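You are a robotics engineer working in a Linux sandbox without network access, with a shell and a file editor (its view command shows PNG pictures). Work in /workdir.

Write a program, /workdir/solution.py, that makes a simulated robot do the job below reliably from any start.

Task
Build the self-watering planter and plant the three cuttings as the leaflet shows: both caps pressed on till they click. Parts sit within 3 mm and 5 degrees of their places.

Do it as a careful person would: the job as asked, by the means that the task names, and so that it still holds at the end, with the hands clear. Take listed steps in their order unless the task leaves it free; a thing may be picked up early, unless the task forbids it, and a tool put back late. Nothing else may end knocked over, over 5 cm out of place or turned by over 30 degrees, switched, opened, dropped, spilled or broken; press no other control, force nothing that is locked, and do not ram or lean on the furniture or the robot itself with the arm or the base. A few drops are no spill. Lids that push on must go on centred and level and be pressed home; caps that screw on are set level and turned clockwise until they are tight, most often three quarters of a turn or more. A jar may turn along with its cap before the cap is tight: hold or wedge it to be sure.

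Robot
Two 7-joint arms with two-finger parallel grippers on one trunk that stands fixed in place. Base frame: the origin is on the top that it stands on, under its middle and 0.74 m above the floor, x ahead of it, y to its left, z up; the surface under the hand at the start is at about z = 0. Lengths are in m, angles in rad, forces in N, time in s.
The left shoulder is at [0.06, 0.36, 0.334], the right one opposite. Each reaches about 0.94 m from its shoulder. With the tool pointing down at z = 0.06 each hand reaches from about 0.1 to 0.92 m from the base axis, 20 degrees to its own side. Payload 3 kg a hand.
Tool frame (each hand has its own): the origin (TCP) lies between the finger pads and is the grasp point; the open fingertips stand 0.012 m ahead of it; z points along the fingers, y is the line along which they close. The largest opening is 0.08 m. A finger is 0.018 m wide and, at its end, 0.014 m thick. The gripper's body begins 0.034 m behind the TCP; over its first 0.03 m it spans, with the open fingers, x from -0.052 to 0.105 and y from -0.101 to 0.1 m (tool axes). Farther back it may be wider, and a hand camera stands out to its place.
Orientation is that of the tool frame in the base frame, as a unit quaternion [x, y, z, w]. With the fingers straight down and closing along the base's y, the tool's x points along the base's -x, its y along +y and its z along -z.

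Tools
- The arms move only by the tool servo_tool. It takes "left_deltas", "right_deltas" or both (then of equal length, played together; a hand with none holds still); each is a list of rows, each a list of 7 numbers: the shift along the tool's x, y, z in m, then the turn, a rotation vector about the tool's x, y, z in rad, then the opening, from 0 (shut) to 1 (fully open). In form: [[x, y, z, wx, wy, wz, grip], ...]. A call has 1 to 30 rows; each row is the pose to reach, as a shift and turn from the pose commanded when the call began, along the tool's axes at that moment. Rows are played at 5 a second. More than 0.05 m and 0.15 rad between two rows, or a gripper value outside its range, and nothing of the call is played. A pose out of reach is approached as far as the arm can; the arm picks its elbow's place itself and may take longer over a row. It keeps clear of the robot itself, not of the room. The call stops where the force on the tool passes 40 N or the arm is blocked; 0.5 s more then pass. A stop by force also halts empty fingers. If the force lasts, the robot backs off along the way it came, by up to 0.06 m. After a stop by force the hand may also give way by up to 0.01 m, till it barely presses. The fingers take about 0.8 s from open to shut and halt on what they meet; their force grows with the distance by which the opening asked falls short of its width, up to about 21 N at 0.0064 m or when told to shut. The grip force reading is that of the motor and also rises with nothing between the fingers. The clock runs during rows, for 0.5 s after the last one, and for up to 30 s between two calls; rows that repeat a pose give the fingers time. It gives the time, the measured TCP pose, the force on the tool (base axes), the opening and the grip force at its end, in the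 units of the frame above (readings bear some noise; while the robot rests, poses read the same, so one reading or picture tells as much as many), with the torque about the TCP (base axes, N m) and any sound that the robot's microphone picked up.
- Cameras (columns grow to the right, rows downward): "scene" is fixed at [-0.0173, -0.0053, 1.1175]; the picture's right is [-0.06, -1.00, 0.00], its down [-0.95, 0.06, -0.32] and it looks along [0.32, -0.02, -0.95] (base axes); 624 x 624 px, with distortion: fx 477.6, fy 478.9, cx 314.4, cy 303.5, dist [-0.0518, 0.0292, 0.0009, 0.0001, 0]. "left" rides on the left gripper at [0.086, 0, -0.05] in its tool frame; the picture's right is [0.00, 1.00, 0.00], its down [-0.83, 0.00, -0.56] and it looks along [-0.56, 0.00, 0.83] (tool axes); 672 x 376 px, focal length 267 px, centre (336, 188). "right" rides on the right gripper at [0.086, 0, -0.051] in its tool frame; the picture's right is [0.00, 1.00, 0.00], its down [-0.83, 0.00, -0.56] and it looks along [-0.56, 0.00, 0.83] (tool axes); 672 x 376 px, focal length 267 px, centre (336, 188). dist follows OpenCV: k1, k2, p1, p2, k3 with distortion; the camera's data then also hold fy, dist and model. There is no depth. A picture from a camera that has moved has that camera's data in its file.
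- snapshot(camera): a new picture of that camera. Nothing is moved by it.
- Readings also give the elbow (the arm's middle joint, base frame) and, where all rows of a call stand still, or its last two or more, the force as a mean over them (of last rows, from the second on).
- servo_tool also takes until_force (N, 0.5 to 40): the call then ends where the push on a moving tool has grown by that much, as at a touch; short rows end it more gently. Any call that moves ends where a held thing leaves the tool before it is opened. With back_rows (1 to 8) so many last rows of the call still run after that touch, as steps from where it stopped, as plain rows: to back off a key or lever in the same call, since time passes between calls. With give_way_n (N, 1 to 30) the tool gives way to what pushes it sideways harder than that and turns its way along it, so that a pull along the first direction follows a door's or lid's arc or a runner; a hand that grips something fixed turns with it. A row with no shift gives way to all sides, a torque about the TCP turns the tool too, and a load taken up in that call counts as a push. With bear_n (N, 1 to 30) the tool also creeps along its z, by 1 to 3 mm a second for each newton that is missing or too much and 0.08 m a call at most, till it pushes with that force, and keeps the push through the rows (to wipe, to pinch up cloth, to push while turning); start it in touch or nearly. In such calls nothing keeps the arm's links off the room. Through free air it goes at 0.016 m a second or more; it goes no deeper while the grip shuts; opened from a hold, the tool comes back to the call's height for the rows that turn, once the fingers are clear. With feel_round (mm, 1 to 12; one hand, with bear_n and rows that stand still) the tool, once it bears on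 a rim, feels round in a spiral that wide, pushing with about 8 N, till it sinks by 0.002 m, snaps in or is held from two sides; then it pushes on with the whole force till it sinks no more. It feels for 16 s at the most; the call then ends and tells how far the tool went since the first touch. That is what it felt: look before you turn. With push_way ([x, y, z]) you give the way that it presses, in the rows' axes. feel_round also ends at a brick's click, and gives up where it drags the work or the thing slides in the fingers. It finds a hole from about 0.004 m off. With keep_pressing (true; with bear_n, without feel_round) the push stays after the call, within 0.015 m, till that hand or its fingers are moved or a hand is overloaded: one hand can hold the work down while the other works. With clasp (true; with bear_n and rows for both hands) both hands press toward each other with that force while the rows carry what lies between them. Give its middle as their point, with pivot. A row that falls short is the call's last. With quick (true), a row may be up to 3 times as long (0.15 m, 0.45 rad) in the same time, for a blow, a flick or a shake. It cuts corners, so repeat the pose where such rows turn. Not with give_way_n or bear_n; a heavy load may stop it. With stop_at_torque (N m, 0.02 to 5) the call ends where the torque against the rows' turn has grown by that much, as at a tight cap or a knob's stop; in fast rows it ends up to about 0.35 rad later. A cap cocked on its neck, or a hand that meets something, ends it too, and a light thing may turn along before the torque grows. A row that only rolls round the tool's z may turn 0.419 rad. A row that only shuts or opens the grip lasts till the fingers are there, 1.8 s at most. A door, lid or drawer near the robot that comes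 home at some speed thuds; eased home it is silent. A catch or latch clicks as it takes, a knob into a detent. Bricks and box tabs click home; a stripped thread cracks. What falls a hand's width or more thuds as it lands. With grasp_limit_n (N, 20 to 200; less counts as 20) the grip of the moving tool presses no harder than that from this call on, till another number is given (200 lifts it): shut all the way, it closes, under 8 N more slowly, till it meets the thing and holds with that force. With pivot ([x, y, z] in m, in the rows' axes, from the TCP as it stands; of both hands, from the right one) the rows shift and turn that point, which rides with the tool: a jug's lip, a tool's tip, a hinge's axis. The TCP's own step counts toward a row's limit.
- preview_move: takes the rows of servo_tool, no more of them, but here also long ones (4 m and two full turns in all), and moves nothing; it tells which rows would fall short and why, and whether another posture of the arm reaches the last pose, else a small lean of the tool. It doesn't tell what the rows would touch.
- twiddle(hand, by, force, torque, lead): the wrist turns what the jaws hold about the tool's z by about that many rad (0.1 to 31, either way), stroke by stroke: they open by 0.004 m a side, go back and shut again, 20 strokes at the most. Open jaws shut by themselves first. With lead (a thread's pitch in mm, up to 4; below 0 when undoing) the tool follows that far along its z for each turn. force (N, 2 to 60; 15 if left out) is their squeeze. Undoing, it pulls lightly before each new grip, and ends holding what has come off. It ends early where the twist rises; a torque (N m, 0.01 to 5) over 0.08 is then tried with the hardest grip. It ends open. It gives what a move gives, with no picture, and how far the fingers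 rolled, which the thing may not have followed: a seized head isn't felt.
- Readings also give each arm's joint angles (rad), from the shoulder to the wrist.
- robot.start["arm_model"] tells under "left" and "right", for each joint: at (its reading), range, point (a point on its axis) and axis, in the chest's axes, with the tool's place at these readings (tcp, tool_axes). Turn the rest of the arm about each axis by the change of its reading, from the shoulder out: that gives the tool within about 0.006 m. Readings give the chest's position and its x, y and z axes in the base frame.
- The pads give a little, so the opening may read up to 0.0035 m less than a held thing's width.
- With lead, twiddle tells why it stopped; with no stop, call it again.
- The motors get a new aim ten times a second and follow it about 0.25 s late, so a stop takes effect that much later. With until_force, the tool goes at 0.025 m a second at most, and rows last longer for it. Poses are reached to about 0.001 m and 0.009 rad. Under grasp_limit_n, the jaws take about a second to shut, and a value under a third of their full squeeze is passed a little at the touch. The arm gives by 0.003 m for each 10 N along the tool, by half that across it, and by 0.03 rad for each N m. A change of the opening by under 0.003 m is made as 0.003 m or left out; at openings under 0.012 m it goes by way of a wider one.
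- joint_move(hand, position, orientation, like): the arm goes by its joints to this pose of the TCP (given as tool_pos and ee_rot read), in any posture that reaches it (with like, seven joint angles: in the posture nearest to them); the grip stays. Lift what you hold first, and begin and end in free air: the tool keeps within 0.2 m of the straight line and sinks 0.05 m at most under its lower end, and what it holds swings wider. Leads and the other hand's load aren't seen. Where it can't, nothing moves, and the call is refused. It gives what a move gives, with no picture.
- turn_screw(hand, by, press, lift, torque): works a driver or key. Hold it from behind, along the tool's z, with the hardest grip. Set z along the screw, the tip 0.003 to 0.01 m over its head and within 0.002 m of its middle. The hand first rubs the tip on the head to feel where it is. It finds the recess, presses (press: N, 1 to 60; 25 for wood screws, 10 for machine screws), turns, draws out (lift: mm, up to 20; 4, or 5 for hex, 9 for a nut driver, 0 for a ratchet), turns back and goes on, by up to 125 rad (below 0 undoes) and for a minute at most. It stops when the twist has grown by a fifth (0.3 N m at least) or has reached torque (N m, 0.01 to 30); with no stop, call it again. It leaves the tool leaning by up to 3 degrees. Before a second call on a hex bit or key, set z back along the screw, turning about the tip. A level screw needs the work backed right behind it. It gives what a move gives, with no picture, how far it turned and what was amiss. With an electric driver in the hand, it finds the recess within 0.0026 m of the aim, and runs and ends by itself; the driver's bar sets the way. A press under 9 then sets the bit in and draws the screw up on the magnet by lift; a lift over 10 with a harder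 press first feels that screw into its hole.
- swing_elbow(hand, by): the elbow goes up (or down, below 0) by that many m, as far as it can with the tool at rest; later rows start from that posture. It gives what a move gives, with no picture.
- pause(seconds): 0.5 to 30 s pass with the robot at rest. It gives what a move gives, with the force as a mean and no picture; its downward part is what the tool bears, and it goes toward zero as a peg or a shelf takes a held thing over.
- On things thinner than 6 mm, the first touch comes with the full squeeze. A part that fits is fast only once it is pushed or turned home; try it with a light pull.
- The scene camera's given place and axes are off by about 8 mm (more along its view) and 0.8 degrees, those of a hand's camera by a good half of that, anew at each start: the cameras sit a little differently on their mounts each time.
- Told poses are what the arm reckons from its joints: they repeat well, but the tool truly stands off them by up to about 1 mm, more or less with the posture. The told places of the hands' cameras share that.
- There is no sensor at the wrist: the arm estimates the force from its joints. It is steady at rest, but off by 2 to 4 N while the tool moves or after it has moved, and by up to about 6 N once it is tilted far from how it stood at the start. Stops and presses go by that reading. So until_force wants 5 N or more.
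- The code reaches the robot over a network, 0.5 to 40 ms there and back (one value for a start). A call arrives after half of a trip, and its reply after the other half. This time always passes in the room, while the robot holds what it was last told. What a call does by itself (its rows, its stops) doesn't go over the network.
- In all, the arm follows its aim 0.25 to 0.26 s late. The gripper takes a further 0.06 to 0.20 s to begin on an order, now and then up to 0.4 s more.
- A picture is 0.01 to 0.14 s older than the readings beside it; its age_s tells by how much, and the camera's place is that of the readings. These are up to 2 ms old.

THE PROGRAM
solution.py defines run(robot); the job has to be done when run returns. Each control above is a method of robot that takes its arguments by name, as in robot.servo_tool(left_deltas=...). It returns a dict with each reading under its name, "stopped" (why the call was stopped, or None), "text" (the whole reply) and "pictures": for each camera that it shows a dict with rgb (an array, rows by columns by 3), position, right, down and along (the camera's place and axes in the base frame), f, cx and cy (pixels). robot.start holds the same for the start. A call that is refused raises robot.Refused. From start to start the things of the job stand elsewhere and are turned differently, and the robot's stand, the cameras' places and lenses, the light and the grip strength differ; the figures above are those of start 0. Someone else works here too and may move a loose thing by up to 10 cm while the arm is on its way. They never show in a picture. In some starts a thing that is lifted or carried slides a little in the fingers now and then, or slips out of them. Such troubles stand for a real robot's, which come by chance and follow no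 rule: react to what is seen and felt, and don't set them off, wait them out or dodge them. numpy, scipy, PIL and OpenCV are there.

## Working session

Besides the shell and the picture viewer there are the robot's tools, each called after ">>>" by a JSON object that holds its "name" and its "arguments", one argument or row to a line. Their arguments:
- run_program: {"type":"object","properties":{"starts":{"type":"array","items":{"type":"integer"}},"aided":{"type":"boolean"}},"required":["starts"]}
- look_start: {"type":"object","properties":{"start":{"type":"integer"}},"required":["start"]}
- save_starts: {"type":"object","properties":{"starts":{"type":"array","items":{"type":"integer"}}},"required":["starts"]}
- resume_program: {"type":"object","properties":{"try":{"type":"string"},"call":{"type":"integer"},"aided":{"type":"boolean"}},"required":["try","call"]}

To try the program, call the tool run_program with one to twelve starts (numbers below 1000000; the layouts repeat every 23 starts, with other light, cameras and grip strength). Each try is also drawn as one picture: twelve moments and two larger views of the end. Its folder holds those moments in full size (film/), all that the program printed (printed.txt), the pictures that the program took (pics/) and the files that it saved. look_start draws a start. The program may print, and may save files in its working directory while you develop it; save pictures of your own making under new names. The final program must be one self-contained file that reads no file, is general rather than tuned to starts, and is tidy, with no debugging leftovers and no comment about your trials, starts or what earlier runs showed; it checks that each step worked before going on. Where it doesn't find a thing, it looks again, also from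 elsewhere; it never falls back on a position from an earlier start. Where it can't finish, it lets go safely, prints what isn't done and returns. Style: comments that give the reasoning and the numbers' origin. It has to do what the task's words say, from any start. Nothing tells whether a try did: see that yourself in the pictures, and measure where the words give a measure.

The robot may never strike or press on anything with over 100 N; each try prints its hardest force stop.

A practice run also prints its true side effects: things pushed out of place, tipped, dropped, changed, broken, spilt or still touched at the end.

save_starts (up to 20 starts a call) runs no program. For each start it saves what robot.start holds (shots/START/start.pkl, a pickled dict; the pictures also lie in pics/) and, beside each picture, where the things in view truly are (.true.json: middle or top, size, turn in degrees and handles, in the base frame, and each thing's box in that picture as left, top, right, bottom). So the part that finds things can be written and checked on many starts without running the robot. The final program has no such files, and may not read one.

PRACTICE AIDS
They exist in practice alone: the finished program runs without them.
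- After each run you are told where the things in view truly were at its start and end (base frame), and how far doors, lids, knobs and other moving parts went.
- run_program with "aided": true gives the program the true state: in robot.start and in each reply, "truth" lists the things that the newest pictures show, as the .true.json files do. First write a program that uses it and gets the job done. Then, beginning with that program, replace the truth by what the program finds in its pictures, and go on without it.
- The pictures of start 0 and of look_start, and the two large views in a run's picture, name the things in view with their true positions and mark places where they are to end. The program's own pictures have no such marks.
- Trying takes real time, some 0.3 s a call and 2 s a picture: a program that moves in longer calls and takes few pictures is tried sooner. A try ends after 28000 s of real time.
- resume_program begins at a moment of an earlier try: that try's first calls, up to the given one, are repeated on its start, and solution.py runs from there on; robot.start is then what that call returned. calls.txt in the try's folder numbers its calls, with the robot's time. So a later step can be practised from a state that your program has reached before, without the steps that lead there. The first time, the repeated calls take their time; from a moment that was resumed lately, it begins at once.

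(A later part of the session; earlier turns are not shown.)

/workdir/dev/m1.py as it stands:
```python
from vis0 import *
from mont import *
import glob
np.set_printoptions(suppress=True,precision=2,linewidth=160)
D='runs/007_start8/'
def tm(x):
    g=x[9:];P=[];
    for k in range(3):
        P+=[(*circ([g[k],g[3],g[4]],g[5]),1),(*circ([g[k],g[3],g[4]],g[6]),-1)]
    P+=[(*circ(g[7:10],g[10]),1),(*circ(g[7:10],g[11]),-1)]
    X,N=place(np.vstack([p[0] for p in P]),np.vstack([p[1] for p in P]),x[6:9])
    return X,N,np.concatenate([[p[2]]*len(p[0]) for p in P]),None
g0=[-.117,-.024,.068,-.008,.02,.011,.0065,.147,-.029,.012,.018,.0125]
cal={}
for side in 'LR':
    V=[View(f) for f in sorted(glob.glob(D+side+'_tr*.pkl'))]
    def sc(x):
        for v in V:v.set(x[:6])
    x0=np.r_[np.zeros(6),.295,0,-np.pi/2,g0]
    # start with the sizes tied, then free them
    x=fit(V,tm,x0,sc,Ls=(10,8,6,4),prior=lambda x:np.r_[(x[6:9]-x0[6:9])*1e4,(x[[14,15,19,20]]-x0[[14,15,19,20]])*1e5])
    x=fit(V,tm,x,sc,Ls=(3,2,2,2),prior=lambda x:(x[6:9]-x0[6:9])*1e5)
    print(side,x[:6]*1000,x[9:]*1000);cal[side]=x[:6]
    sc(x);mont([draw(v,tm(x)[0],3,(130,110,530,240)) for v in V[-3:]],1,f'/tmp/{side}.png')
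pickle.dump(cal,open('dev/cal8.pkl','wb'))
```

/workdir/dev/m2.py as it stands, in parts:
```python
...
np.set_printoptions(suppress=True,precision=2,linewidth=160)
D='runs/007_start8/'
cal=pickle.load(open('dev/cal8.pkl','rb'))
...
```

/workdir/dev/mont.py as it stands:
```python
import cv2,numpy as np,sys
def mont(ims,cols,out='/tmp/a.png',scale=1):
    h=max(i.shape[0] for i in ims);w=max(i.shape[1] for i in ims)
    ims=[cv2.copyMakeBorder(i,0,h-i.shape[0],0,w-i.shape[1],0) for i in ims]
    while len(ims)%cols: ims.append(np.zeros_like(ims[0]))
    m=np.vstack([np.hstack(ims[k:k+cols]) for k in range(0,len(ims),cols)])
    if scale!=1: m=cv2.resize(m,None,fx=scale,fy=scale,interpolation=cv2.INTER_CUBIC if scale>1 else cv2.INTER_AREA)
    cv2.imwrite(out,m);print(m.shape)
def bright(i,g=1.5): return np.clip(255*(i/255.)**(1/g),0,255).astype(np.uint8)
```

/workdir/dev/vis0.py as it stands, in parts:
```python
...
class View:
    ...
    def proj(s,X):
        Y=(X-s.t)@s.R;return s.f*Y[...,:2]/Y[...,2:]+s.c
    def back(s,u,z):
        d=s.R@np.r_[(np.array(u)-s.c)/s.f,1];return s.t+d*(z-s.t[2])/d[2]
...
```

View /tmp/a.png

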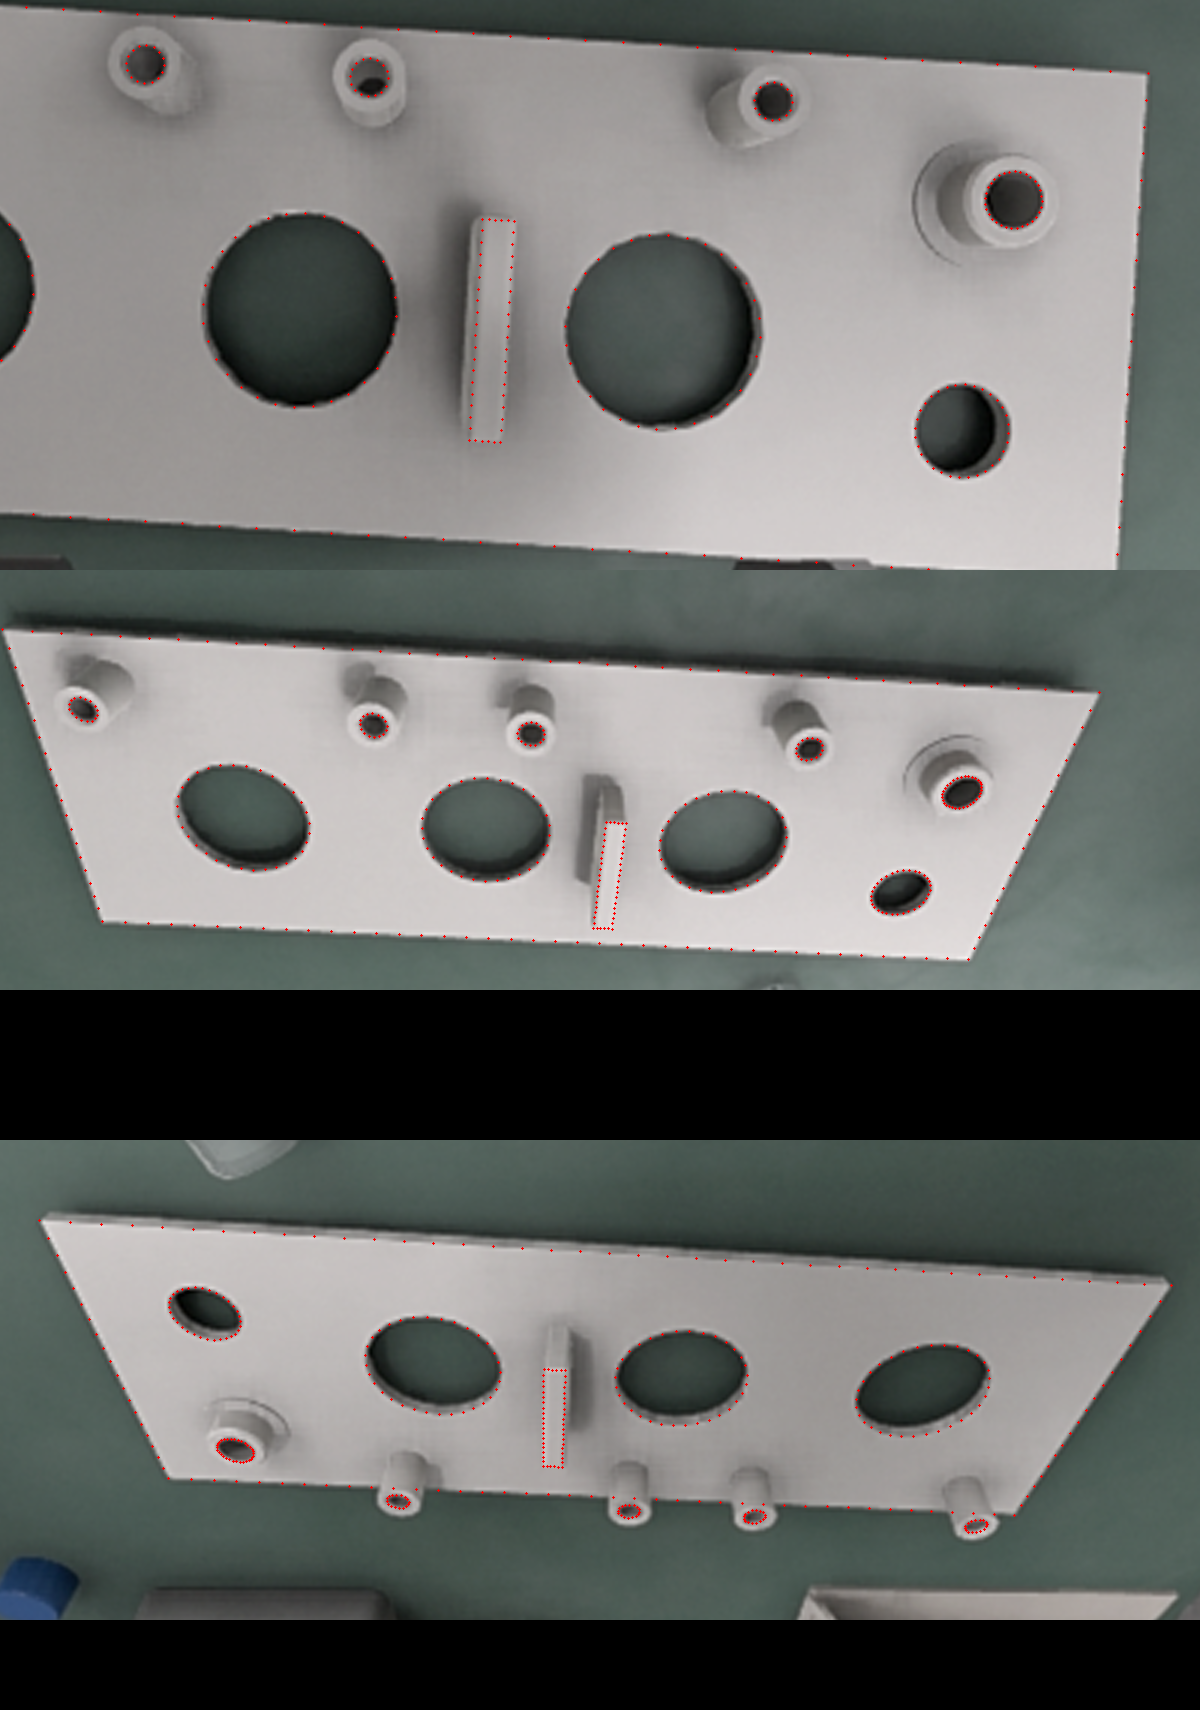

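```bash
cd /workdir
cat > dev/m3.py <<'E'
from vis0 import *
from mont import *
D='runs/006_start2/'
ims=[]
for n,L,W in (('filler_side0',40,22),('pot_side0',50,35),('cutting_side2',125,45),('tube_side0',100,22),('arch_side1',185,58)):
    v=View(D+n+'.pkl');p,R=pickle.load(open(D+n+'_h.pkl','rb'))
    sc=6
    xs=np.arange(-W,W,1/sc);zs=np.arange(-22,L,1/sc)
    X=p+np.stack(np.broadcast_arrays(xs[None,:],0.,-zs[:,None]),-1)/1000
    u=v.proj(X).astype(np.float32);im=bright(cv2.remap(v.rgb[...,::-1],u[...,0],u[...,1],cv2.INTER_CUBIC),1.4).copy()
    g=im.copy()
    for x in range(-50,51,10):cv2.line(g,((x+W)*sc,0),((x+W)*sc,9999),(0,255,255),1)
    for z in range(-20,200,10):cv2.line(g,(0,(z+22)*sc),(9999,(z+22)*sc),(0,255,255),1);cv2.putText(im,str(z),(0,(z+22)*sc),0,.4,(0,0,0))
    ims.append(cv2.addWeighted(im,.75,g,.25,0))
a=np.vstack([cv2.copyMakeBorder(ims[0],0,0,0,ims[1].shape[1]-ims[0].shape[1],0),ims[1]]);ims=[a]+ims[2:]
h=max(i.shape[0] for i in ims)
cv2.imwrite('/tmp/a.png',np.hstack([cv2.copyMakeBorder(i,0,h-i.shape[0],0,0,0) for i in ims]))
E
./py dev/m3.py
```

```text
(no output)
```

View /tmp/a.png

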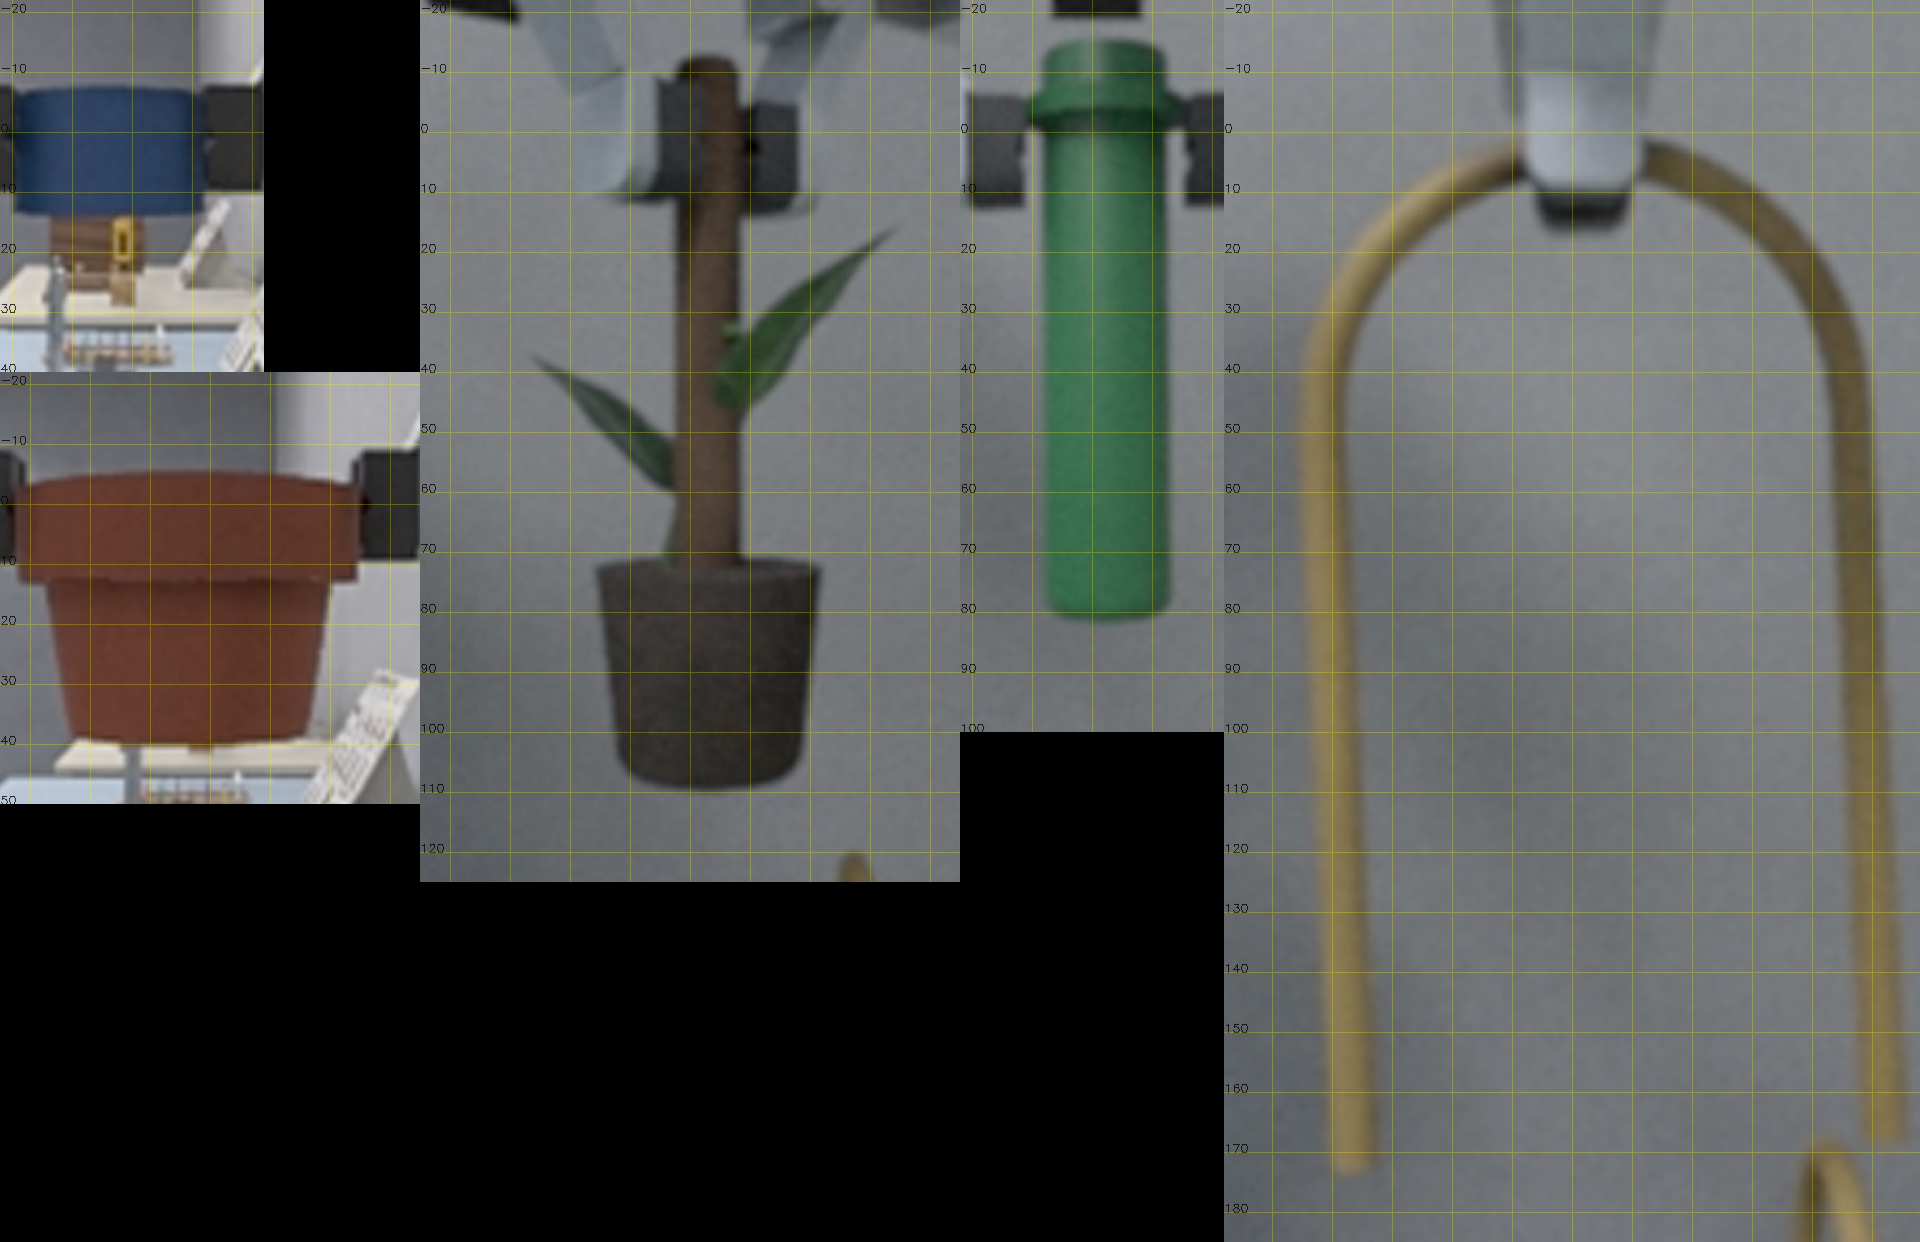

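```bash
cd /workdir
cat > dev/m4.py <<'E'
from vis0 import *
from mont import *
D='runs/005_start0/'
ims=[]
for n in ('hand0','hand1'):
    v=View(D+n+'.pkl');p,R=pickle.load(open(D+n+'_r.pkl','rb'))
    sc=3;W=130
    xs=np.arange(-W,W,1/sc);zs=np.arange(-220,30,1/sc)
    X=p+np.stack(np.broadcast_arrays(-xs[None,:],0.,-zs[:,None]),-1)/1000
    u=v.proj(X).astype(np.float32);im=bright(cv2.remap(v.rgb[...,::-1],u[...,0],u[...,1],cv2.INTER_CUBIC),1.4).copy()
    g=im.copy()
    for x in range(-120,121,20):cv2.line(g,((x+W)*sc,0),((x+W)*sc,9999),(0,255,255),1);cv2.putText(im,str(x),((x+W)*sc,12),0,.4,(0,0,0))
    for z in range(-220,30,20):cv2.line(g,(0,(z+220)*sc),(9999,(z+220)*sc),(0,255,255),1);cv2.putText(im,str(z),(0,(z+220)*sc),0,.4,(0,0,0))
    ims.append(cv2.addWeighted(im,.75,g,.25,0))
mont(ims,2)
D='runs/007_start8/'
a,b=View(D+'R_wall0.pkl'),View(D+'R_wall1.pkl')
f=lambda x,y,c:((x-638.3*c)/.95,(y-714.5)/.95)
print('table corner',a.back(f(965,923,1),0),b.back(f(1646,948,2),0))
def pl(v,u1,u2):
    n=np.cross(v.back(u1,0)-v.t,v.back(u2,0)-v.t);return n[:2],n[:2]@v.t[:2]
(n1,d1),(n2,d2)=pl(a,f(931,915,1),f(921,1065,1)),pl(b,f(1624,950,2),f(1630,1065,2))
print('wall corner',np.linalg.solve([n1,n2],[d1,d2]))
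v=View(D+'L_dk4.pkl');print('left edge',v.back(((1600-1277)/.95,315/.95),0))
print('leaflet',b.back(f(1647,830,2),0),a.back(f(1049,772,1),0),a.back(f(1156,923,1),.265),b.back(f(1761,948,2),.265))
E
./py dev/m4.py
```

```text
(750, 1560, 3)
table corner [ 0.77501462 -0.64445658  0.        ] [ 7.78935696e-01 -6.40899277e-01 -5.55111512e-17]
wall corner [ 0.71163185 -0.71172788]
left edge [0.46176558 0.66457335 0.        ]
leaflet [ 0.56878789 -0.2403725   0.        ] [ 5.68999300e-01 -2.34334576e-01 -5.55111512e-17] [ 0.71840621 -0.23535476  0.265     ] [ 0.71933387 -0.23674485  0.265     ]
```

View /tmp/a.png

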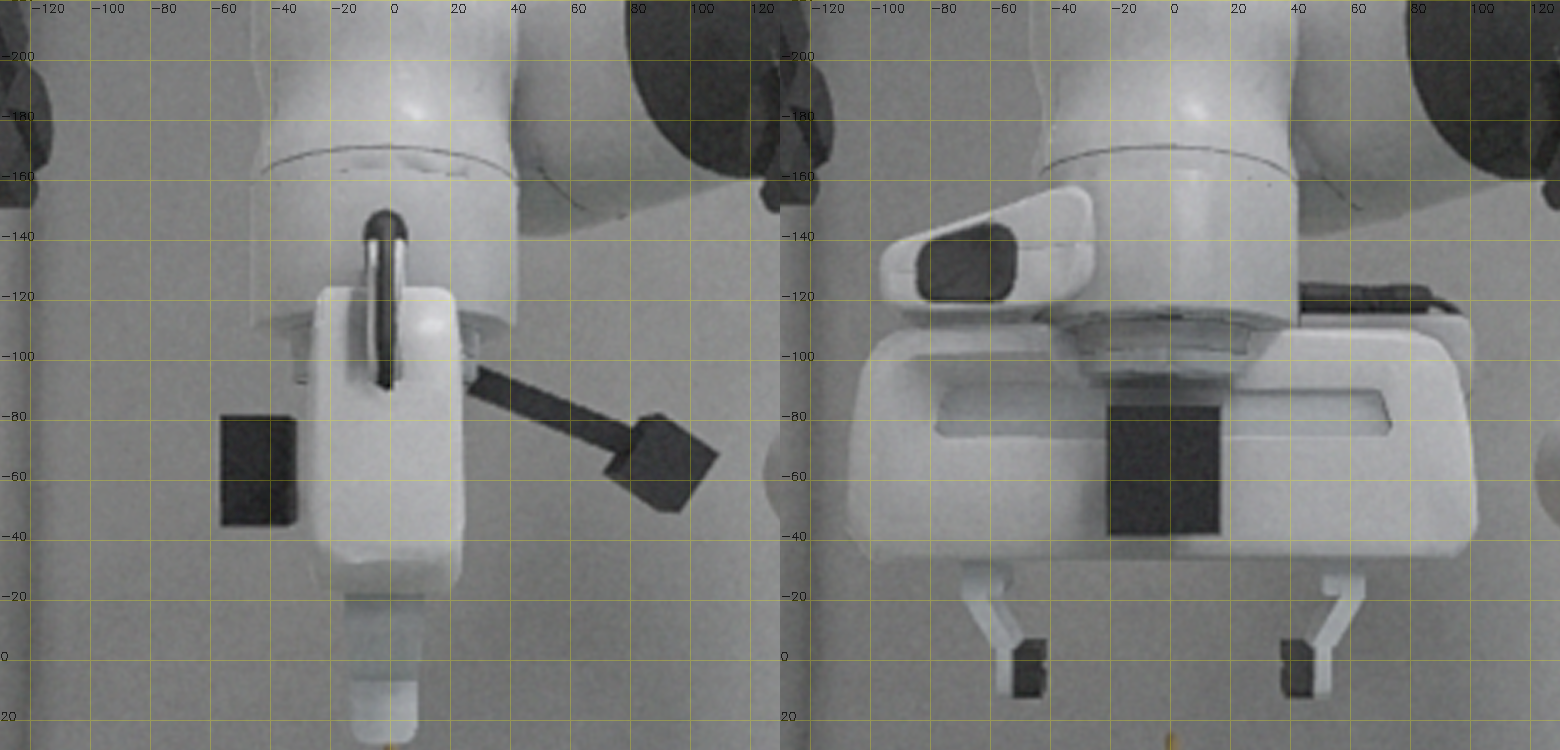

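```bash
cd /workdir
cat > dev/m5.py <<'E'
import pickle,numpy as np,cv2
from mont import *
def cam(s):
    p=pickle.load(open(f'shots/{s}/start.pkl','rb'))['pictures']['scene']
    R=np.array([p['right'],p['down'],p['along']]);K=np.array([[p['f'],0,p['cx']],[0,p['fy'],p['cy']],[0,0,1]])
    return p,lambda X:cv2.projectPoints((np.array(X,float).reshape(-1,3)-p['position'])@R.T,np.zeros(3),np.zeros(3),K,np.array(p['dist'],float))[0][:,0]
ims=[]
for s,yt in ((14,.1),(15,-.2),(1,.2),(0,.1)):
    p,pr=cam(s);im=cv2.resize(bright(p['rgb'][...,::-1],1.5),None,fx=1.4,fy=1.4,interpolation=cv2.INTER_CUBIC)
    def line(a,b,c):cv2.polylines(im,[(pr(np.linspace(a,b,10))*1.4).astype(np.int32)],False,c,1)
    for z in (0,.05,.1,.15): line([-.1,0,z],[.05,0,z],(0,255,255));line([0,-.05,z],[0,.05,z],(0,0,255))
    line([0,0,0],[0,0,.2],(255,255,0))
    for d in (.7,.8,.9): line([-.5,yt-d,-.74],[.3,yt-d,-.74],(255,0,255))
    ims.append(im[200:,200:] if s!=15 else im[200:,:674])
mont(ims,2)
E
./py dev/m5.py
```

```text
(1348, 1348, 3)
```

View /tmp/a.png

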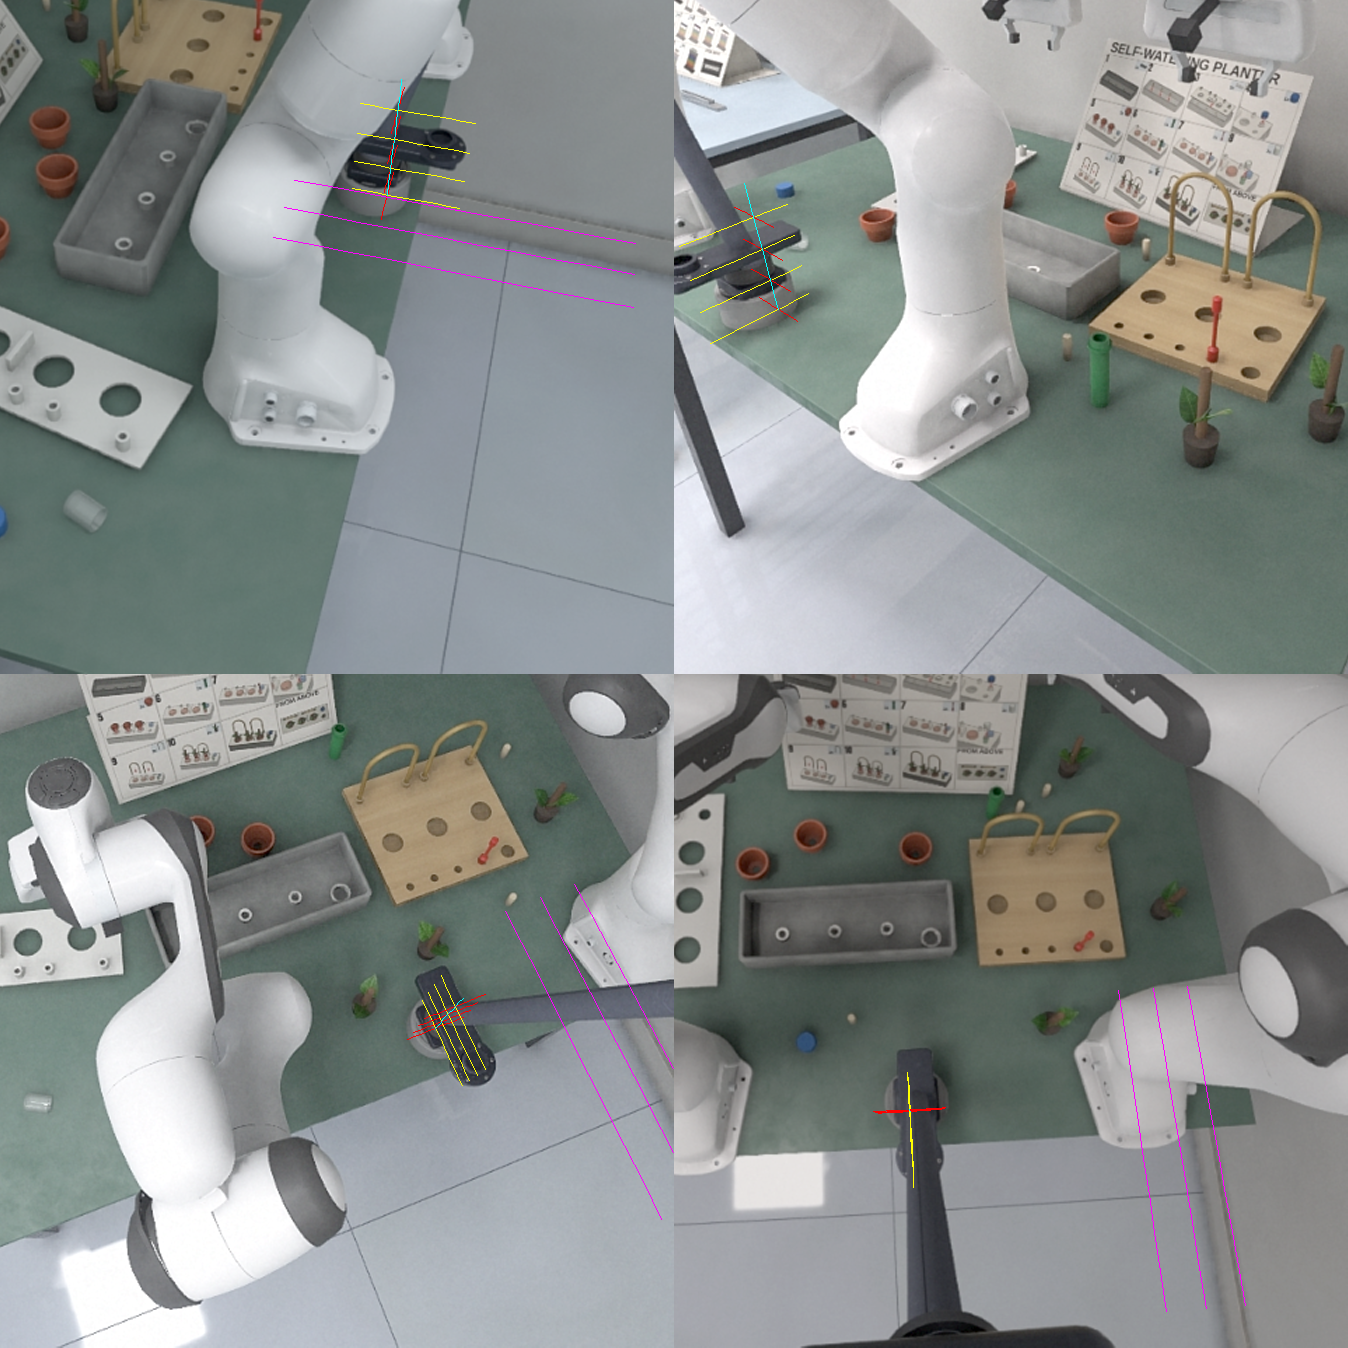

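```bash
mkdir -p /workdir/src; cd /workdir
cat > src/a_head.py <<'E'
"""Builds the self-watering planter of the leaflet with two arms and their hand cameras.

The hands first photograph the whole table, calibrate their cameras on the trough and find
every part. Then the parts go in one by one, in the leaflet's order. Each is measured again from
close by, gripped, measured in the fingers, fed into its place with a force stop, and looked at
once it is released. A part that lies on its side, or that cannot be taken the way it has to go
in, is first stood on a free spot of the table.

Lengths are in m and angles in rad, except where a number is multiplied by MM or DEG. A pose is a
4 x 4 matrix. The parts' measures were taken from pictures of the parts.
"""
import cv2
import numpy as np
from scipy.ndimage import gaussian_filter1d
from scipy.optimize import least_squares
from scipy.spatial import cKDTree
from scipy.spatial.transform import Rotation

MM = 0.001
DEG = np.pi / 180
UP = np.array([0.0, 0.0, 1.0])


class Trouble(Exception):
    """A step did not go as planned. The caller looks again and tries anew."""


# ----------------------------------------------------------------------------- poses

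def pose_of(position=(0, 0, 0), rotation=None):
    pose = np.eye(4)
    pose[:3, 3] = position
    if rotation is not None:
        pose[:3, :3] = rotation
    return pose


def turn(x=0.0, y=0.0, z=0.0):
    """The pose that turns by this rotation vector."""
    return pose_of(rotation=cv2.Rodrigues(np.array([x, y, z], float))[0])


def moved(pose, by):
    """The pose (or poses) shifted along the base axes."""
    pose = pose.copy()
    pose[..., :3, 3] += by
    return pose


def placed(pose, points):
    return np.asarray(points) @ pose[:3, :3].T + pose[:3, 3]


def inverse(pose):
    return np.linalg.inv(pose)


def rotation_vector(rotation):
    return Rotation.from_matrix(rotation).as_rotvec()


def unit(vector):
    vector = np.asarray(vector, float)
    return vector / np.maximum(np.linalg.norm(vector, axis=-1, keepdims=True), 1e-12)


def yaw_of(pose):
    return np.arctan2(pose[1, 0], pose[0, 0])


def tilt_of(pose):
    return np.arccos(np.clip(pose[2, 2], -1, 1))


def wrapped(angle):
    return (angle + np.pi) % (2 * np.pi) - np.pi


def between(a, b, share):
    """The pose that lies this share of the way from a to b."""
    twist = rotation_vector(a[:3, :3].T @ b[:3, :3])
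    return moved(a @ turn(*(twist * share)), (b[:3, 3] - a[:3, 3]) * share)


def tool_pose(position, yaw=0.0, pitch=0.0):
    """Fingers down, the camera toward -x; then pitched about the line along which the fingers
    close (above 0 the camera rises over the TCP), and turned about the vertical."""
    return pose_of(position) @ turn(z=yaw) @ turn(y=pitch + np.pi)
E
cat > src/c_arm.py <<'E'


# ----------------------------------------------------------------------------- the arms

FULL_OPENING = 0.08
ROW_SHIFT, ROW_TURN, ROWS_PER_CALL = 0.048, 0.14, 30    # just inside servo_tool's limits


def hand_boxes(opening):
    """The hand as boxes in the tool frame (lows, highs): two fingertips, two finger roots, the
    body, the block on its back, the camera, its stalk and the handle on the wrist."""
    half = opening / 2 / MM
    boxes = np.array([
        [-9, half, -7, 9, half + 14, 12], [-9, -half - 14, -7, 9, -half, 12],
        [-11, half + 8, -34, 11, half + 26, -7], [-11, -half - 26, -34, 11, -half - 8, -7],
        [-20, -101, -112, 20, 101, -34], [-52, -17, -82, -20, 17, -44],
        [73, -16, -83, 108, 16, -47], [20, -6, -98, 76, 6, -68],
        [-80, -80, -158, 0, 0, -110]]) * MM
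    return boxes[:, :3], boxes[:, 3:]


class Arm:
    """One arm: a model of its joints, and moves of its tool to poses in the base frame."""

    # Radii of the balls that link_balls sets along the arm: shoulder (2), upper arm (2),
    # elbow (2), forearm (6), wrist (4).
    BALLS = np.array([65, 65, 60, 60, 60, 60, 60, 60, 45, 45, 50, 50, 55, 50, 50, 46]) * MM

    def __init__(self, robot, side):
        self.robot, self.side = robot, side
        model = robot.start["arm_model"][side]
        chest = pose_of(robot.start["chest position"], np.array(robot.start["chest axes"]).T)
        self.reference = np.array(model["at"])
        self.limits = np.array(model["range"])
        self.points = placed(chest, model["point"])
        self.axes = unit(np.array(model["axis"]) @ chest[:3, :3].T)
        self.crosses = np.cross(np.eye(3)[None], self.axes[:, None, :])
        self.tool = chest @ pose_of(model["tcp"], Rotation.from_matrix(
            np.array(model["tool_axes"]).T).as_matrix())
        self.base = np.array([*self.points[0, :2], 0.0])
        self.read(robot.start)
        self.aim = self.pose            # the pose last commanded: rows count from it
        self.opening = FULL_OPENING     # the opening last asked for

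    # -- model

    def forward(self, joints):
        """Tool poses, and the joints' points and axes, for rows of joint angles."""
        joints = np.atleast_2d(joints)
        rotation = np.tile(np.eye(3), (len(joints), 1, 1))
        shift = np.zeros((len(joints), 3))
        points, axes = [], []
        for j, cross in enumerate(self.crosses):
            points.append(rotation @ self.points[j] + shift)
            axes.append(rotation @ self.axes[j])
            angle = (joints[:, j] - self.reference[j])[:, None, None]
            rotation = rotation @ (np.eye(3) + np.sin(angle) * cross
                                   + (1 - np.cos(angle)) * (cross @ cross))
            shift = points[-1] - rotation @ self.points[j]
        poses = np.tile(np.eye(4), (len(joints), 1, 1))
        poses[:, :3, :3], poses[:, :3, 3] = rotation, shift
        return poses @ self.tool, np.stack(points, 1), np.stack(axes, 1)

    def solve(self, poses, seeds, rounds=12):
        """Joint angles near the seeds that reach the poses, by damped least squares, and whether
        they do. The third joint, which swings the elbow out, stays as seeded."""
        poses = poses.reshape(-1, 4, 4)
        joints = np.array(np.broadcast_to(seeds, (len(poses), 7)), float)
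        for _ in range(rounds):
            now, points, axes = self.forward(joints)
            twist = rotation_vector(poses[:, :3, :3] @ now[:, :3, :3].transpose(0, 2, 1))
            error = np.hstack([poses[:, :3, 3] - now[:, :3, 3], 0.3 * twist])
            slope = np.concatenate([np.cross(axes, now[:, None, :3, 3] - points), 0.3 * axes], 2)
            slope[:, 2] = 0
            normal = slope.transpose(0, 2, 1) @ slope + 1e-4 * np.eye(6)
            step = (slope @ np.linalg.solve(normal, error[..., None]))[..., 0]
            joints += step * 0.6 / np.maximum(np.abs(step).max(1, keepdims=True), 0.6)
            joints[:, :6] = joints[:, :6].clip(self.limits[:6, 0], self.limits[:6, 1])
        return joints, np.linalg.norm(error, axis=1) < 0.001

    def posture(self, poses, swing=0.0):
        """Elbow-up joint angles for the poses, the third joint at swing, and whether they reach."""
        poses = poses.reshape(-1, 4, 4)
        wrist = poses[:, :3, 3] - 0.2 * poses[:, :3, 2] - self.base
        sign = np.sign(self.axes[0, 2])     # the two arms count their turns in opposite senses
        bearing = np.arctan2(wrist[:, 1], wrist[:, 0])
        seeds = np.tile([0, 0, swing, 2.2, 0, 1.3, 0], (len(poses), 1))
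        seeds[:, 0] = sign * bearing - swing
        seeds[:, 6] = sign * (bearing - np.arctan2(-poses[:, 0, 1], poses[:, 1, 1]))
        joints, reached = self.solve(poses, seeds, rounds=20)
        middle = self.limits[6].mean()
        joints[:, 6] = middle + wrapped(joints[:, 6] - middle)
        return joints, reached

    def slack(self, joints):
        """How far each joint is from the nearer end of its range."""
        return np.minimum(joints - self.limits[:, 0], self.limits[:, 1] - joints)

    def link_balls(self, joints):
        """Tool poses, and the middles of the balls (see BALLS) that stand for the links."""
        poses, points, axes = self.forward(joints)
        shoulder, upper, elbow, wrist, last = (points[:, j] for j in (1, 2, 3, 4, 6))
        along = axes[:, 4] * np.sign(np.sum(axes[:, 4] * (wrist - elbow), 1, keepdims=True))
        finger_way = poses[:, :3, 2]
        return poses, np.stack([
            shoulder + 0.07 * axes[:, 1], shoulder - 0.07 * axes[:, 1],
            0.6 * shoulder + 0.4 * upper, 0.3 * shoulder + 0.7 * upper,
            elbow + 0.055 * axes[:, 3], elbow - 0.055 * axes[:, 3],
            wrist - 0.31 * along, wrist - 0.22 * along,
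            wrist - 0.11 * along + 0.07 * axes[:, 5], wrist - 0.11 * along - 0.07 * axes[:, 5],
            wrist + 0.075 * axes[:, 5], wrist - 0.075 * axes[:, 5],
            wrist, last - 0.04 * finger_way, last + 0.01 * finger_way, last + 0.055 * finger_way,
        ], 1)

    # -- moves

    def read(self, reply):
        rotation = Rotation.from_quat(reply[f"{self.side}_ee_rot"]).as_matrix()
        self.pose = pose_of(reply[f"{self.side}_tool_pos"], rotation)
        self.joints = np.array(reply[f"{self.side}_joint angles"])
        self.force = np.array(reply[f"{self.side}_force"])
        self.width = reply[f"{self.side}_gripper_width"]
        self.reply = reply

    def rows(self, poses):
        back = inverse(self.aim)
        steps = [back @ pose for pose in poses]
        grip = self.opening / FULL_OPENING
        return {f"{self.side}_deltas": [
            [*s[:3, 3].tolist(), *rotation_vector(s[:3, :3]).tolist(), grip] for s in steps]}

    def play(self, poses, **options):
        """One call of servo_tool. Returns why it ended early, or None."""
        self.read(self.robot.servo_tool(**self.rows(poses), **options))
        stopped = self.reply["stopped"]
        if not stopped and "out of reach" in self.reply["text"]:
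            stopped = "out of reach"
        strayed = np.linalg.norm(self.pose[:3, 3] - poses[-1][:3, 3]) > 0.004
        self.aim = self.pose if stopped or strayed or "bear_n" in options else poses[-1]
        return stopped

    def follow(self, poses, pace=1.0, **options):
        """Through the poses, at this share of the top speed, easing in and out so that what is
        held does not turn in the pads. Returns why it ended early, or None."""
        knots = [self.aim, *poses]
        lengths = [max(np.linalg.norm(b[:3, 3] - a[:3, 3]) / ROW_SHIFT,
                       np.linalg.norm(rotation_vector(a[:3, :3].T @ b[:3, :3])) / ROW_TURN, 1e-9)
                   for a, b in zip(knots, knots[1:])]
        marks = np.r_[0, np.cumsum(lengths)] / pace
        # Long ways are cut into equal calls, each with half-speed first and last rows.
        calls = int(np.ceil(marks[-1] / (ROWS_PER_CALL - 2)))
        for call in range(calls):
            count = int(np.ceil(marks[-1] / calls)) + 1
            steps = np.r_[0.5, np.ones(count - 2), 0.5]
            shares = (call + np.cumsum(steps) / steps.sum()) / calls
            places = np.interp(shares * marks[-1], marks, np.arange(len(knots)))
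            whole = np.minimum(places.astype(int), len(knots) - 2)
            stopped = self.play([between(knots[k], knots[k + 1], place - k)
                                 for k, place in zip(whole, places)], **options)
            if stopped:
                return stopped
        return None

    def move(self, *poses, pace=1.0, **options):
        """As follow, for ways that should be free: any early end is trouble."""
        stopped = self.follow(poses, pace, **options)
        if stopped:
            raise Trouble(f"the {self.side} hand was stopped: {stopped}")

    def can_follow(self, poses):
        return "fall short" not in self.robot.preview_move(**self.rows(poses))["text"]

    def take_posture(self, joints):
        """Keeps the tool's pose and brings the arm into this posture. False if it cannot."""
        try:
            self.read(self.robot.joint_move(
                hand=self.side, position=self.aim[:3, 3].tolist(), like=joints.tolist(),
                orientation=Rotation.from_matrix(self.aim[:3, :3]).as_quat().tolist()))
        except self.robot.Refused:
            return False
        self.aim = self.pose
        return not self.reply["stopped"]

    def set_opening(self, opening):
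        """The fingers take up to 0.6 s to begin and 0.8 s for their whole way: 7 rows."""
        self.opening = float(np.clip(opening, 0, FULL_OPENING))
        self.play([self.aim] * 7)
E
cat > dev/e5.py <<'E'

import pickle,sys
def save(robot,arm,name):
    o=robot.snapshot(camera=arm.side);pic=o['pictures'][arm.side]
    pickle.dump(dict(pic=pic,truth=o.get('truth'),pose=arm.pose,side=arm.side,width=arm.width),open(name+'.pkl','wb'));return pic
def run(robot):
    np.set_printoptions(suppress=True,precision=2,linewidth=160)
    L,R=Arm(robot,'left'),Arm(robot,'right')
    def jm(a,T,q=None):
        if q is None: q=a.posture(T)[0][0]
        old=a.aim;a.aim=T
        if not a.take_posture(q): a.aim=old;return False
        a.aim=T;return True
    jm(L,tool_pose([.36,.38,.72]))
    T=tool_pose([.35,0,.25]);jm(R,T)
    def err(tag):
        p=robot.snapshot(camera='right')['pictures']['right'];C=np.array([p['right'],p['down'],p['along']]).T
        M=np.array([[0,1,0],[-.8261,0,-.5635],[-.5635,0,.8261]])
        print(tag,(R.pose[:3,3]-R.aim[:3,3])*1000,rotation_vector(C@M@R.aim[:3,:3].T)*1000,R.force)
    err('jm')
    for k in range(4): R.play([R.aim]);err('still')
    for k in range(5): R.play([moved(R.aim,[0,0,-.002])]);err('down2')
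    for k in range(5): R.play([moved(R.aim,[.0003,0,0])]);err('x.3')
    for k in range(4): R.play([moved(R.aim,[0,0,-.002])]*4);err('down2 hold')
    for k in range(3): R.follow([moved(R.aim,[0,0,-.01])],until_force=6);err('until')
    for k in range(30): R.play([moved(R.aim,[0,0,.01*(-1)**k])])
    err('after30')
    # probe the controller's margins: from a gate pose towards poses near the bases and the post
    rng=np.random.default_rng(0);log=[]
    for n in range(260):
        kind=n%3
        if kind==0: a=rng.uniform(-1.3,1.5);r=rng.uniform(.11,.28);p=R.base+[r*np.cos(a),r*np.sin(a),rng.uniform(.02,.11)];yaw=a+rng.uniform(-1.2,1.2);pit=rng.uniform(0,1.4)
        elif kind==1: p=np.array([rng.uniform(.05,.17),rng.uniform(-.15,.15),rng.uniform(.015,.1)]);yaw=rng.uniform(-np.pi,np.pi);pit=rng.uniform(-.3,.8)
        else: a=rng.uniform(-1.6,.6);r=rng.uniform(.11,.2);p=L.base+[r*np.cos(a),r*np.sin(a),rng.uniform(.015,.1)];yaw=rng.uniform(-np.pi,np.pi);pit=rng.uniform(-.3,.8)
        G=tool_pose(p,yaw,pit);gate=moved(G@pose_of([0,0,-.08]),[0,0,.2])
        qg,ok=R.posture(G);q,ok2=R.solve(gate,qg,25)
        if not(ok[0] and ok2[0]) or R.slack(q).min()<.03 or R.slack(qg)[0,6]<.1 or gate[2,3]<.27: continue
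        if not jm(R,gate,q[0]): log.append(dict(G=G,gate=gate,q=q[0],qg=qg[0],txt='refused',kind=kind));continue
        mid=moved(G@pose_of([0,0,-.08]),[0,0,.03])
        t=robot.preview_move(**R.rows([mid,moved(G,[0,0,.03]),G]))['text']
        log.append(dict(G=G,gate=gate,q=R.joints,qg=qg[0],txt=t,kind=kind))
        up=moved(R.aim,[0,0,.1]);R.follow([up])
    pickle.dump((log,L.joints),open('probe.pkl','wb'));print(len(log))
E
cat src/a_head.py src/c_arm.py dev/e5.py > solution.py
```

```text
(no output)
```

>>> {"name": "run_program", "arguments": {
  "starts": [8],
  "aided": true
}}

```text
start 8: the program ran to its end; ended at 696 s after 499 calls; force stops 1, the hardest at 40 N; side effects: none; picture: runs/008_start8/film.png
truly, at the start (base frame, m): planter deck middle [0.471, 0.332, 0.018], turned 177.0 degrees; inner pot middle [0.416, 0.12, 0.02], turned -2.0 degrees; pothos cutting middle [0.504, -0.385, 0.06], turned -121.0 degrees; wick middle [0.178, -0.315, 0.018], turned 18.0 degrees; inner pot middle [0.178, -0.053, 0.02], turned -179.0 degrees; pothos cutting middle [0.321, -0.346, 0.065], turned -5.0 degrees; wick middle [0.472, -0.217, 0.018], turned 141.0 degrees; inner pot middle [0.428, -0.155, 0.02], turned -87.0 degrees; pothos cutting middle [0.276, -0.528, 0.06], turned -169.0 degrees; gauge tube middle [0.086, -0.183, 0.048], turned -6.0 degrees; gauge float middle [0.235, -0.39, 0.058], turned -90.0 degrees; cane arch middle [0.415, -0.282, 0.092], turned -90.0 degrees; cane arch middle [0.415, -0.407, 0.092], turned -90.0 degrees; filler cap middle [0.187, 0.187, 0.01], turned -135.0 degrees; leaflet middle [0.665, -0.03, 0.133], turned -91.0 degrees; parts board middle [0.33, -0.345, 0.015], turned -90.0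 degrees
truly, at the end (base frame, m): planter deck middle [0.471, 0.332, 0.018], turned 177.0 degrees; inner pot middle [0.416, 0.12, 0.02], turned -2.0 degrees; pothos cutting middle [0.504, -0.385, 0.06], turned -121.0 degrees; inner pot middle [0.178, -0.053, 0.02], turned -179.0 degrees; pothos cutting middle [0.321, -0.346, 0.065], turned -5.0 degrees; wick middle [0.472, -0.217, 0.018], turned 141.0 degrees; inner pot middle [0.428, -0.155, 0.02], turned -87.0 degrees; pothos cutting middle [0.276, -0.528, 0.06], turned -169.0 degrees; gauge float middle [0.235, -0.39, 0.058], turned -90.0 degrees; cane arch middle [0.415, -0.282, 0.092], turned -90.0 degrees; cane arch middle [0.415, -0.407, 0.092], turned -90.0 degrees; filler cap middle [0.187, 0.187, 0.01], turned -135.0 degrees; gauge cap middle [0.365, 0.449, 0.015], turned -69.0 degrees
jm [-0.7  0.9 -0.1] [0.4  0.28 1.  ] [ 1.1  0.5 -0.4]
still [-0.2  0.5 -0.2] [1.3  1.86 0.4 ] [ 1.2  0.5 -0.4]
still [-0.2  0.5 -0.2] [1.31 1.72 0.52] [ 1.2  0.5 -0.4]
still [-0.2  0.5 -0.2] [1.31 1.72 0.52] [ 1.1  0.5 -0.3]
still [-0.2  0.5 -0.2] [1.31 1.72 0.52] [ 1.2  0.5 -0.3]
down2 [ 0.   0.2 -0.2] [1.3  2.08 0.73] [0.8 0.5 0.1]
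down2 [-0.1  0.1 -0.6] [1.23 1.94 0.61] [0.6 1.2 0. ]
down2 [0.1 0.4 0.2] [1.19 2.08 0.58] [0.9 0.7 1.5]
down2 [-0.1  0.1  0. ] [1.28 2.52 0.61] [0.7 0.7 1.3]
down2 [-0.2  0.2  0. ] [1.42 2.08 0.72] [0.4 1.1 0.8]
x.3 [-0.5  0.2  0.1] [1.51 1.94 0.75] [0.4 1.1 0.8]
x.3 [ 0.5 -0.3  0.1] [1.73 2.16 0.55] [0.2 0.8 0. ]
x.3 [ 0.1 -0.3  0.1] [1.68 2.02 0.73] [0.2 0.7 0. ]
x.3 [-0.2 -0.3  0.1] [1.68 2.02 0.73] [0.2 0.8 0.1]
x.3 [-0.5 -0.3  0.1] [1.68 2.05 0.73] [0.2 0.7 0. ]
down2 hold [-0.3 -0.4  0.6] [1.5  2.08 0.63] [-0.4  0.6 -0.2]
down2 hold [-0.2 -0.1 -0.1] [1.52 1.8  0.97] [-0.2  0.6  0. ]
down2 hold [-0.1 -0.2 -0.1] [1.63 2.02 0.73] [ 0.5  0.1 -0.1]
down2 hold [-0.1 -0.2  0. ] [1.58 1.72 0.78] [ 1.2  0.2 -0.5]
until [-0.1  0.   0.3] [1.5  1.91 0.68] [ 0.8  0.7 -0.3]
until [-0.   0.2 -0.5] [1.42 2.3  0.77] [0.8 0.2 1.5]
until [-0.   0.  -0.2] [1.61 2.16 0.61] [ 1.4 -0.2  0.5]
after30 [-0.3 -0.   0.1] [1.52 2.22 0.54] [ 0.9 -0.3  0.2]
169
```

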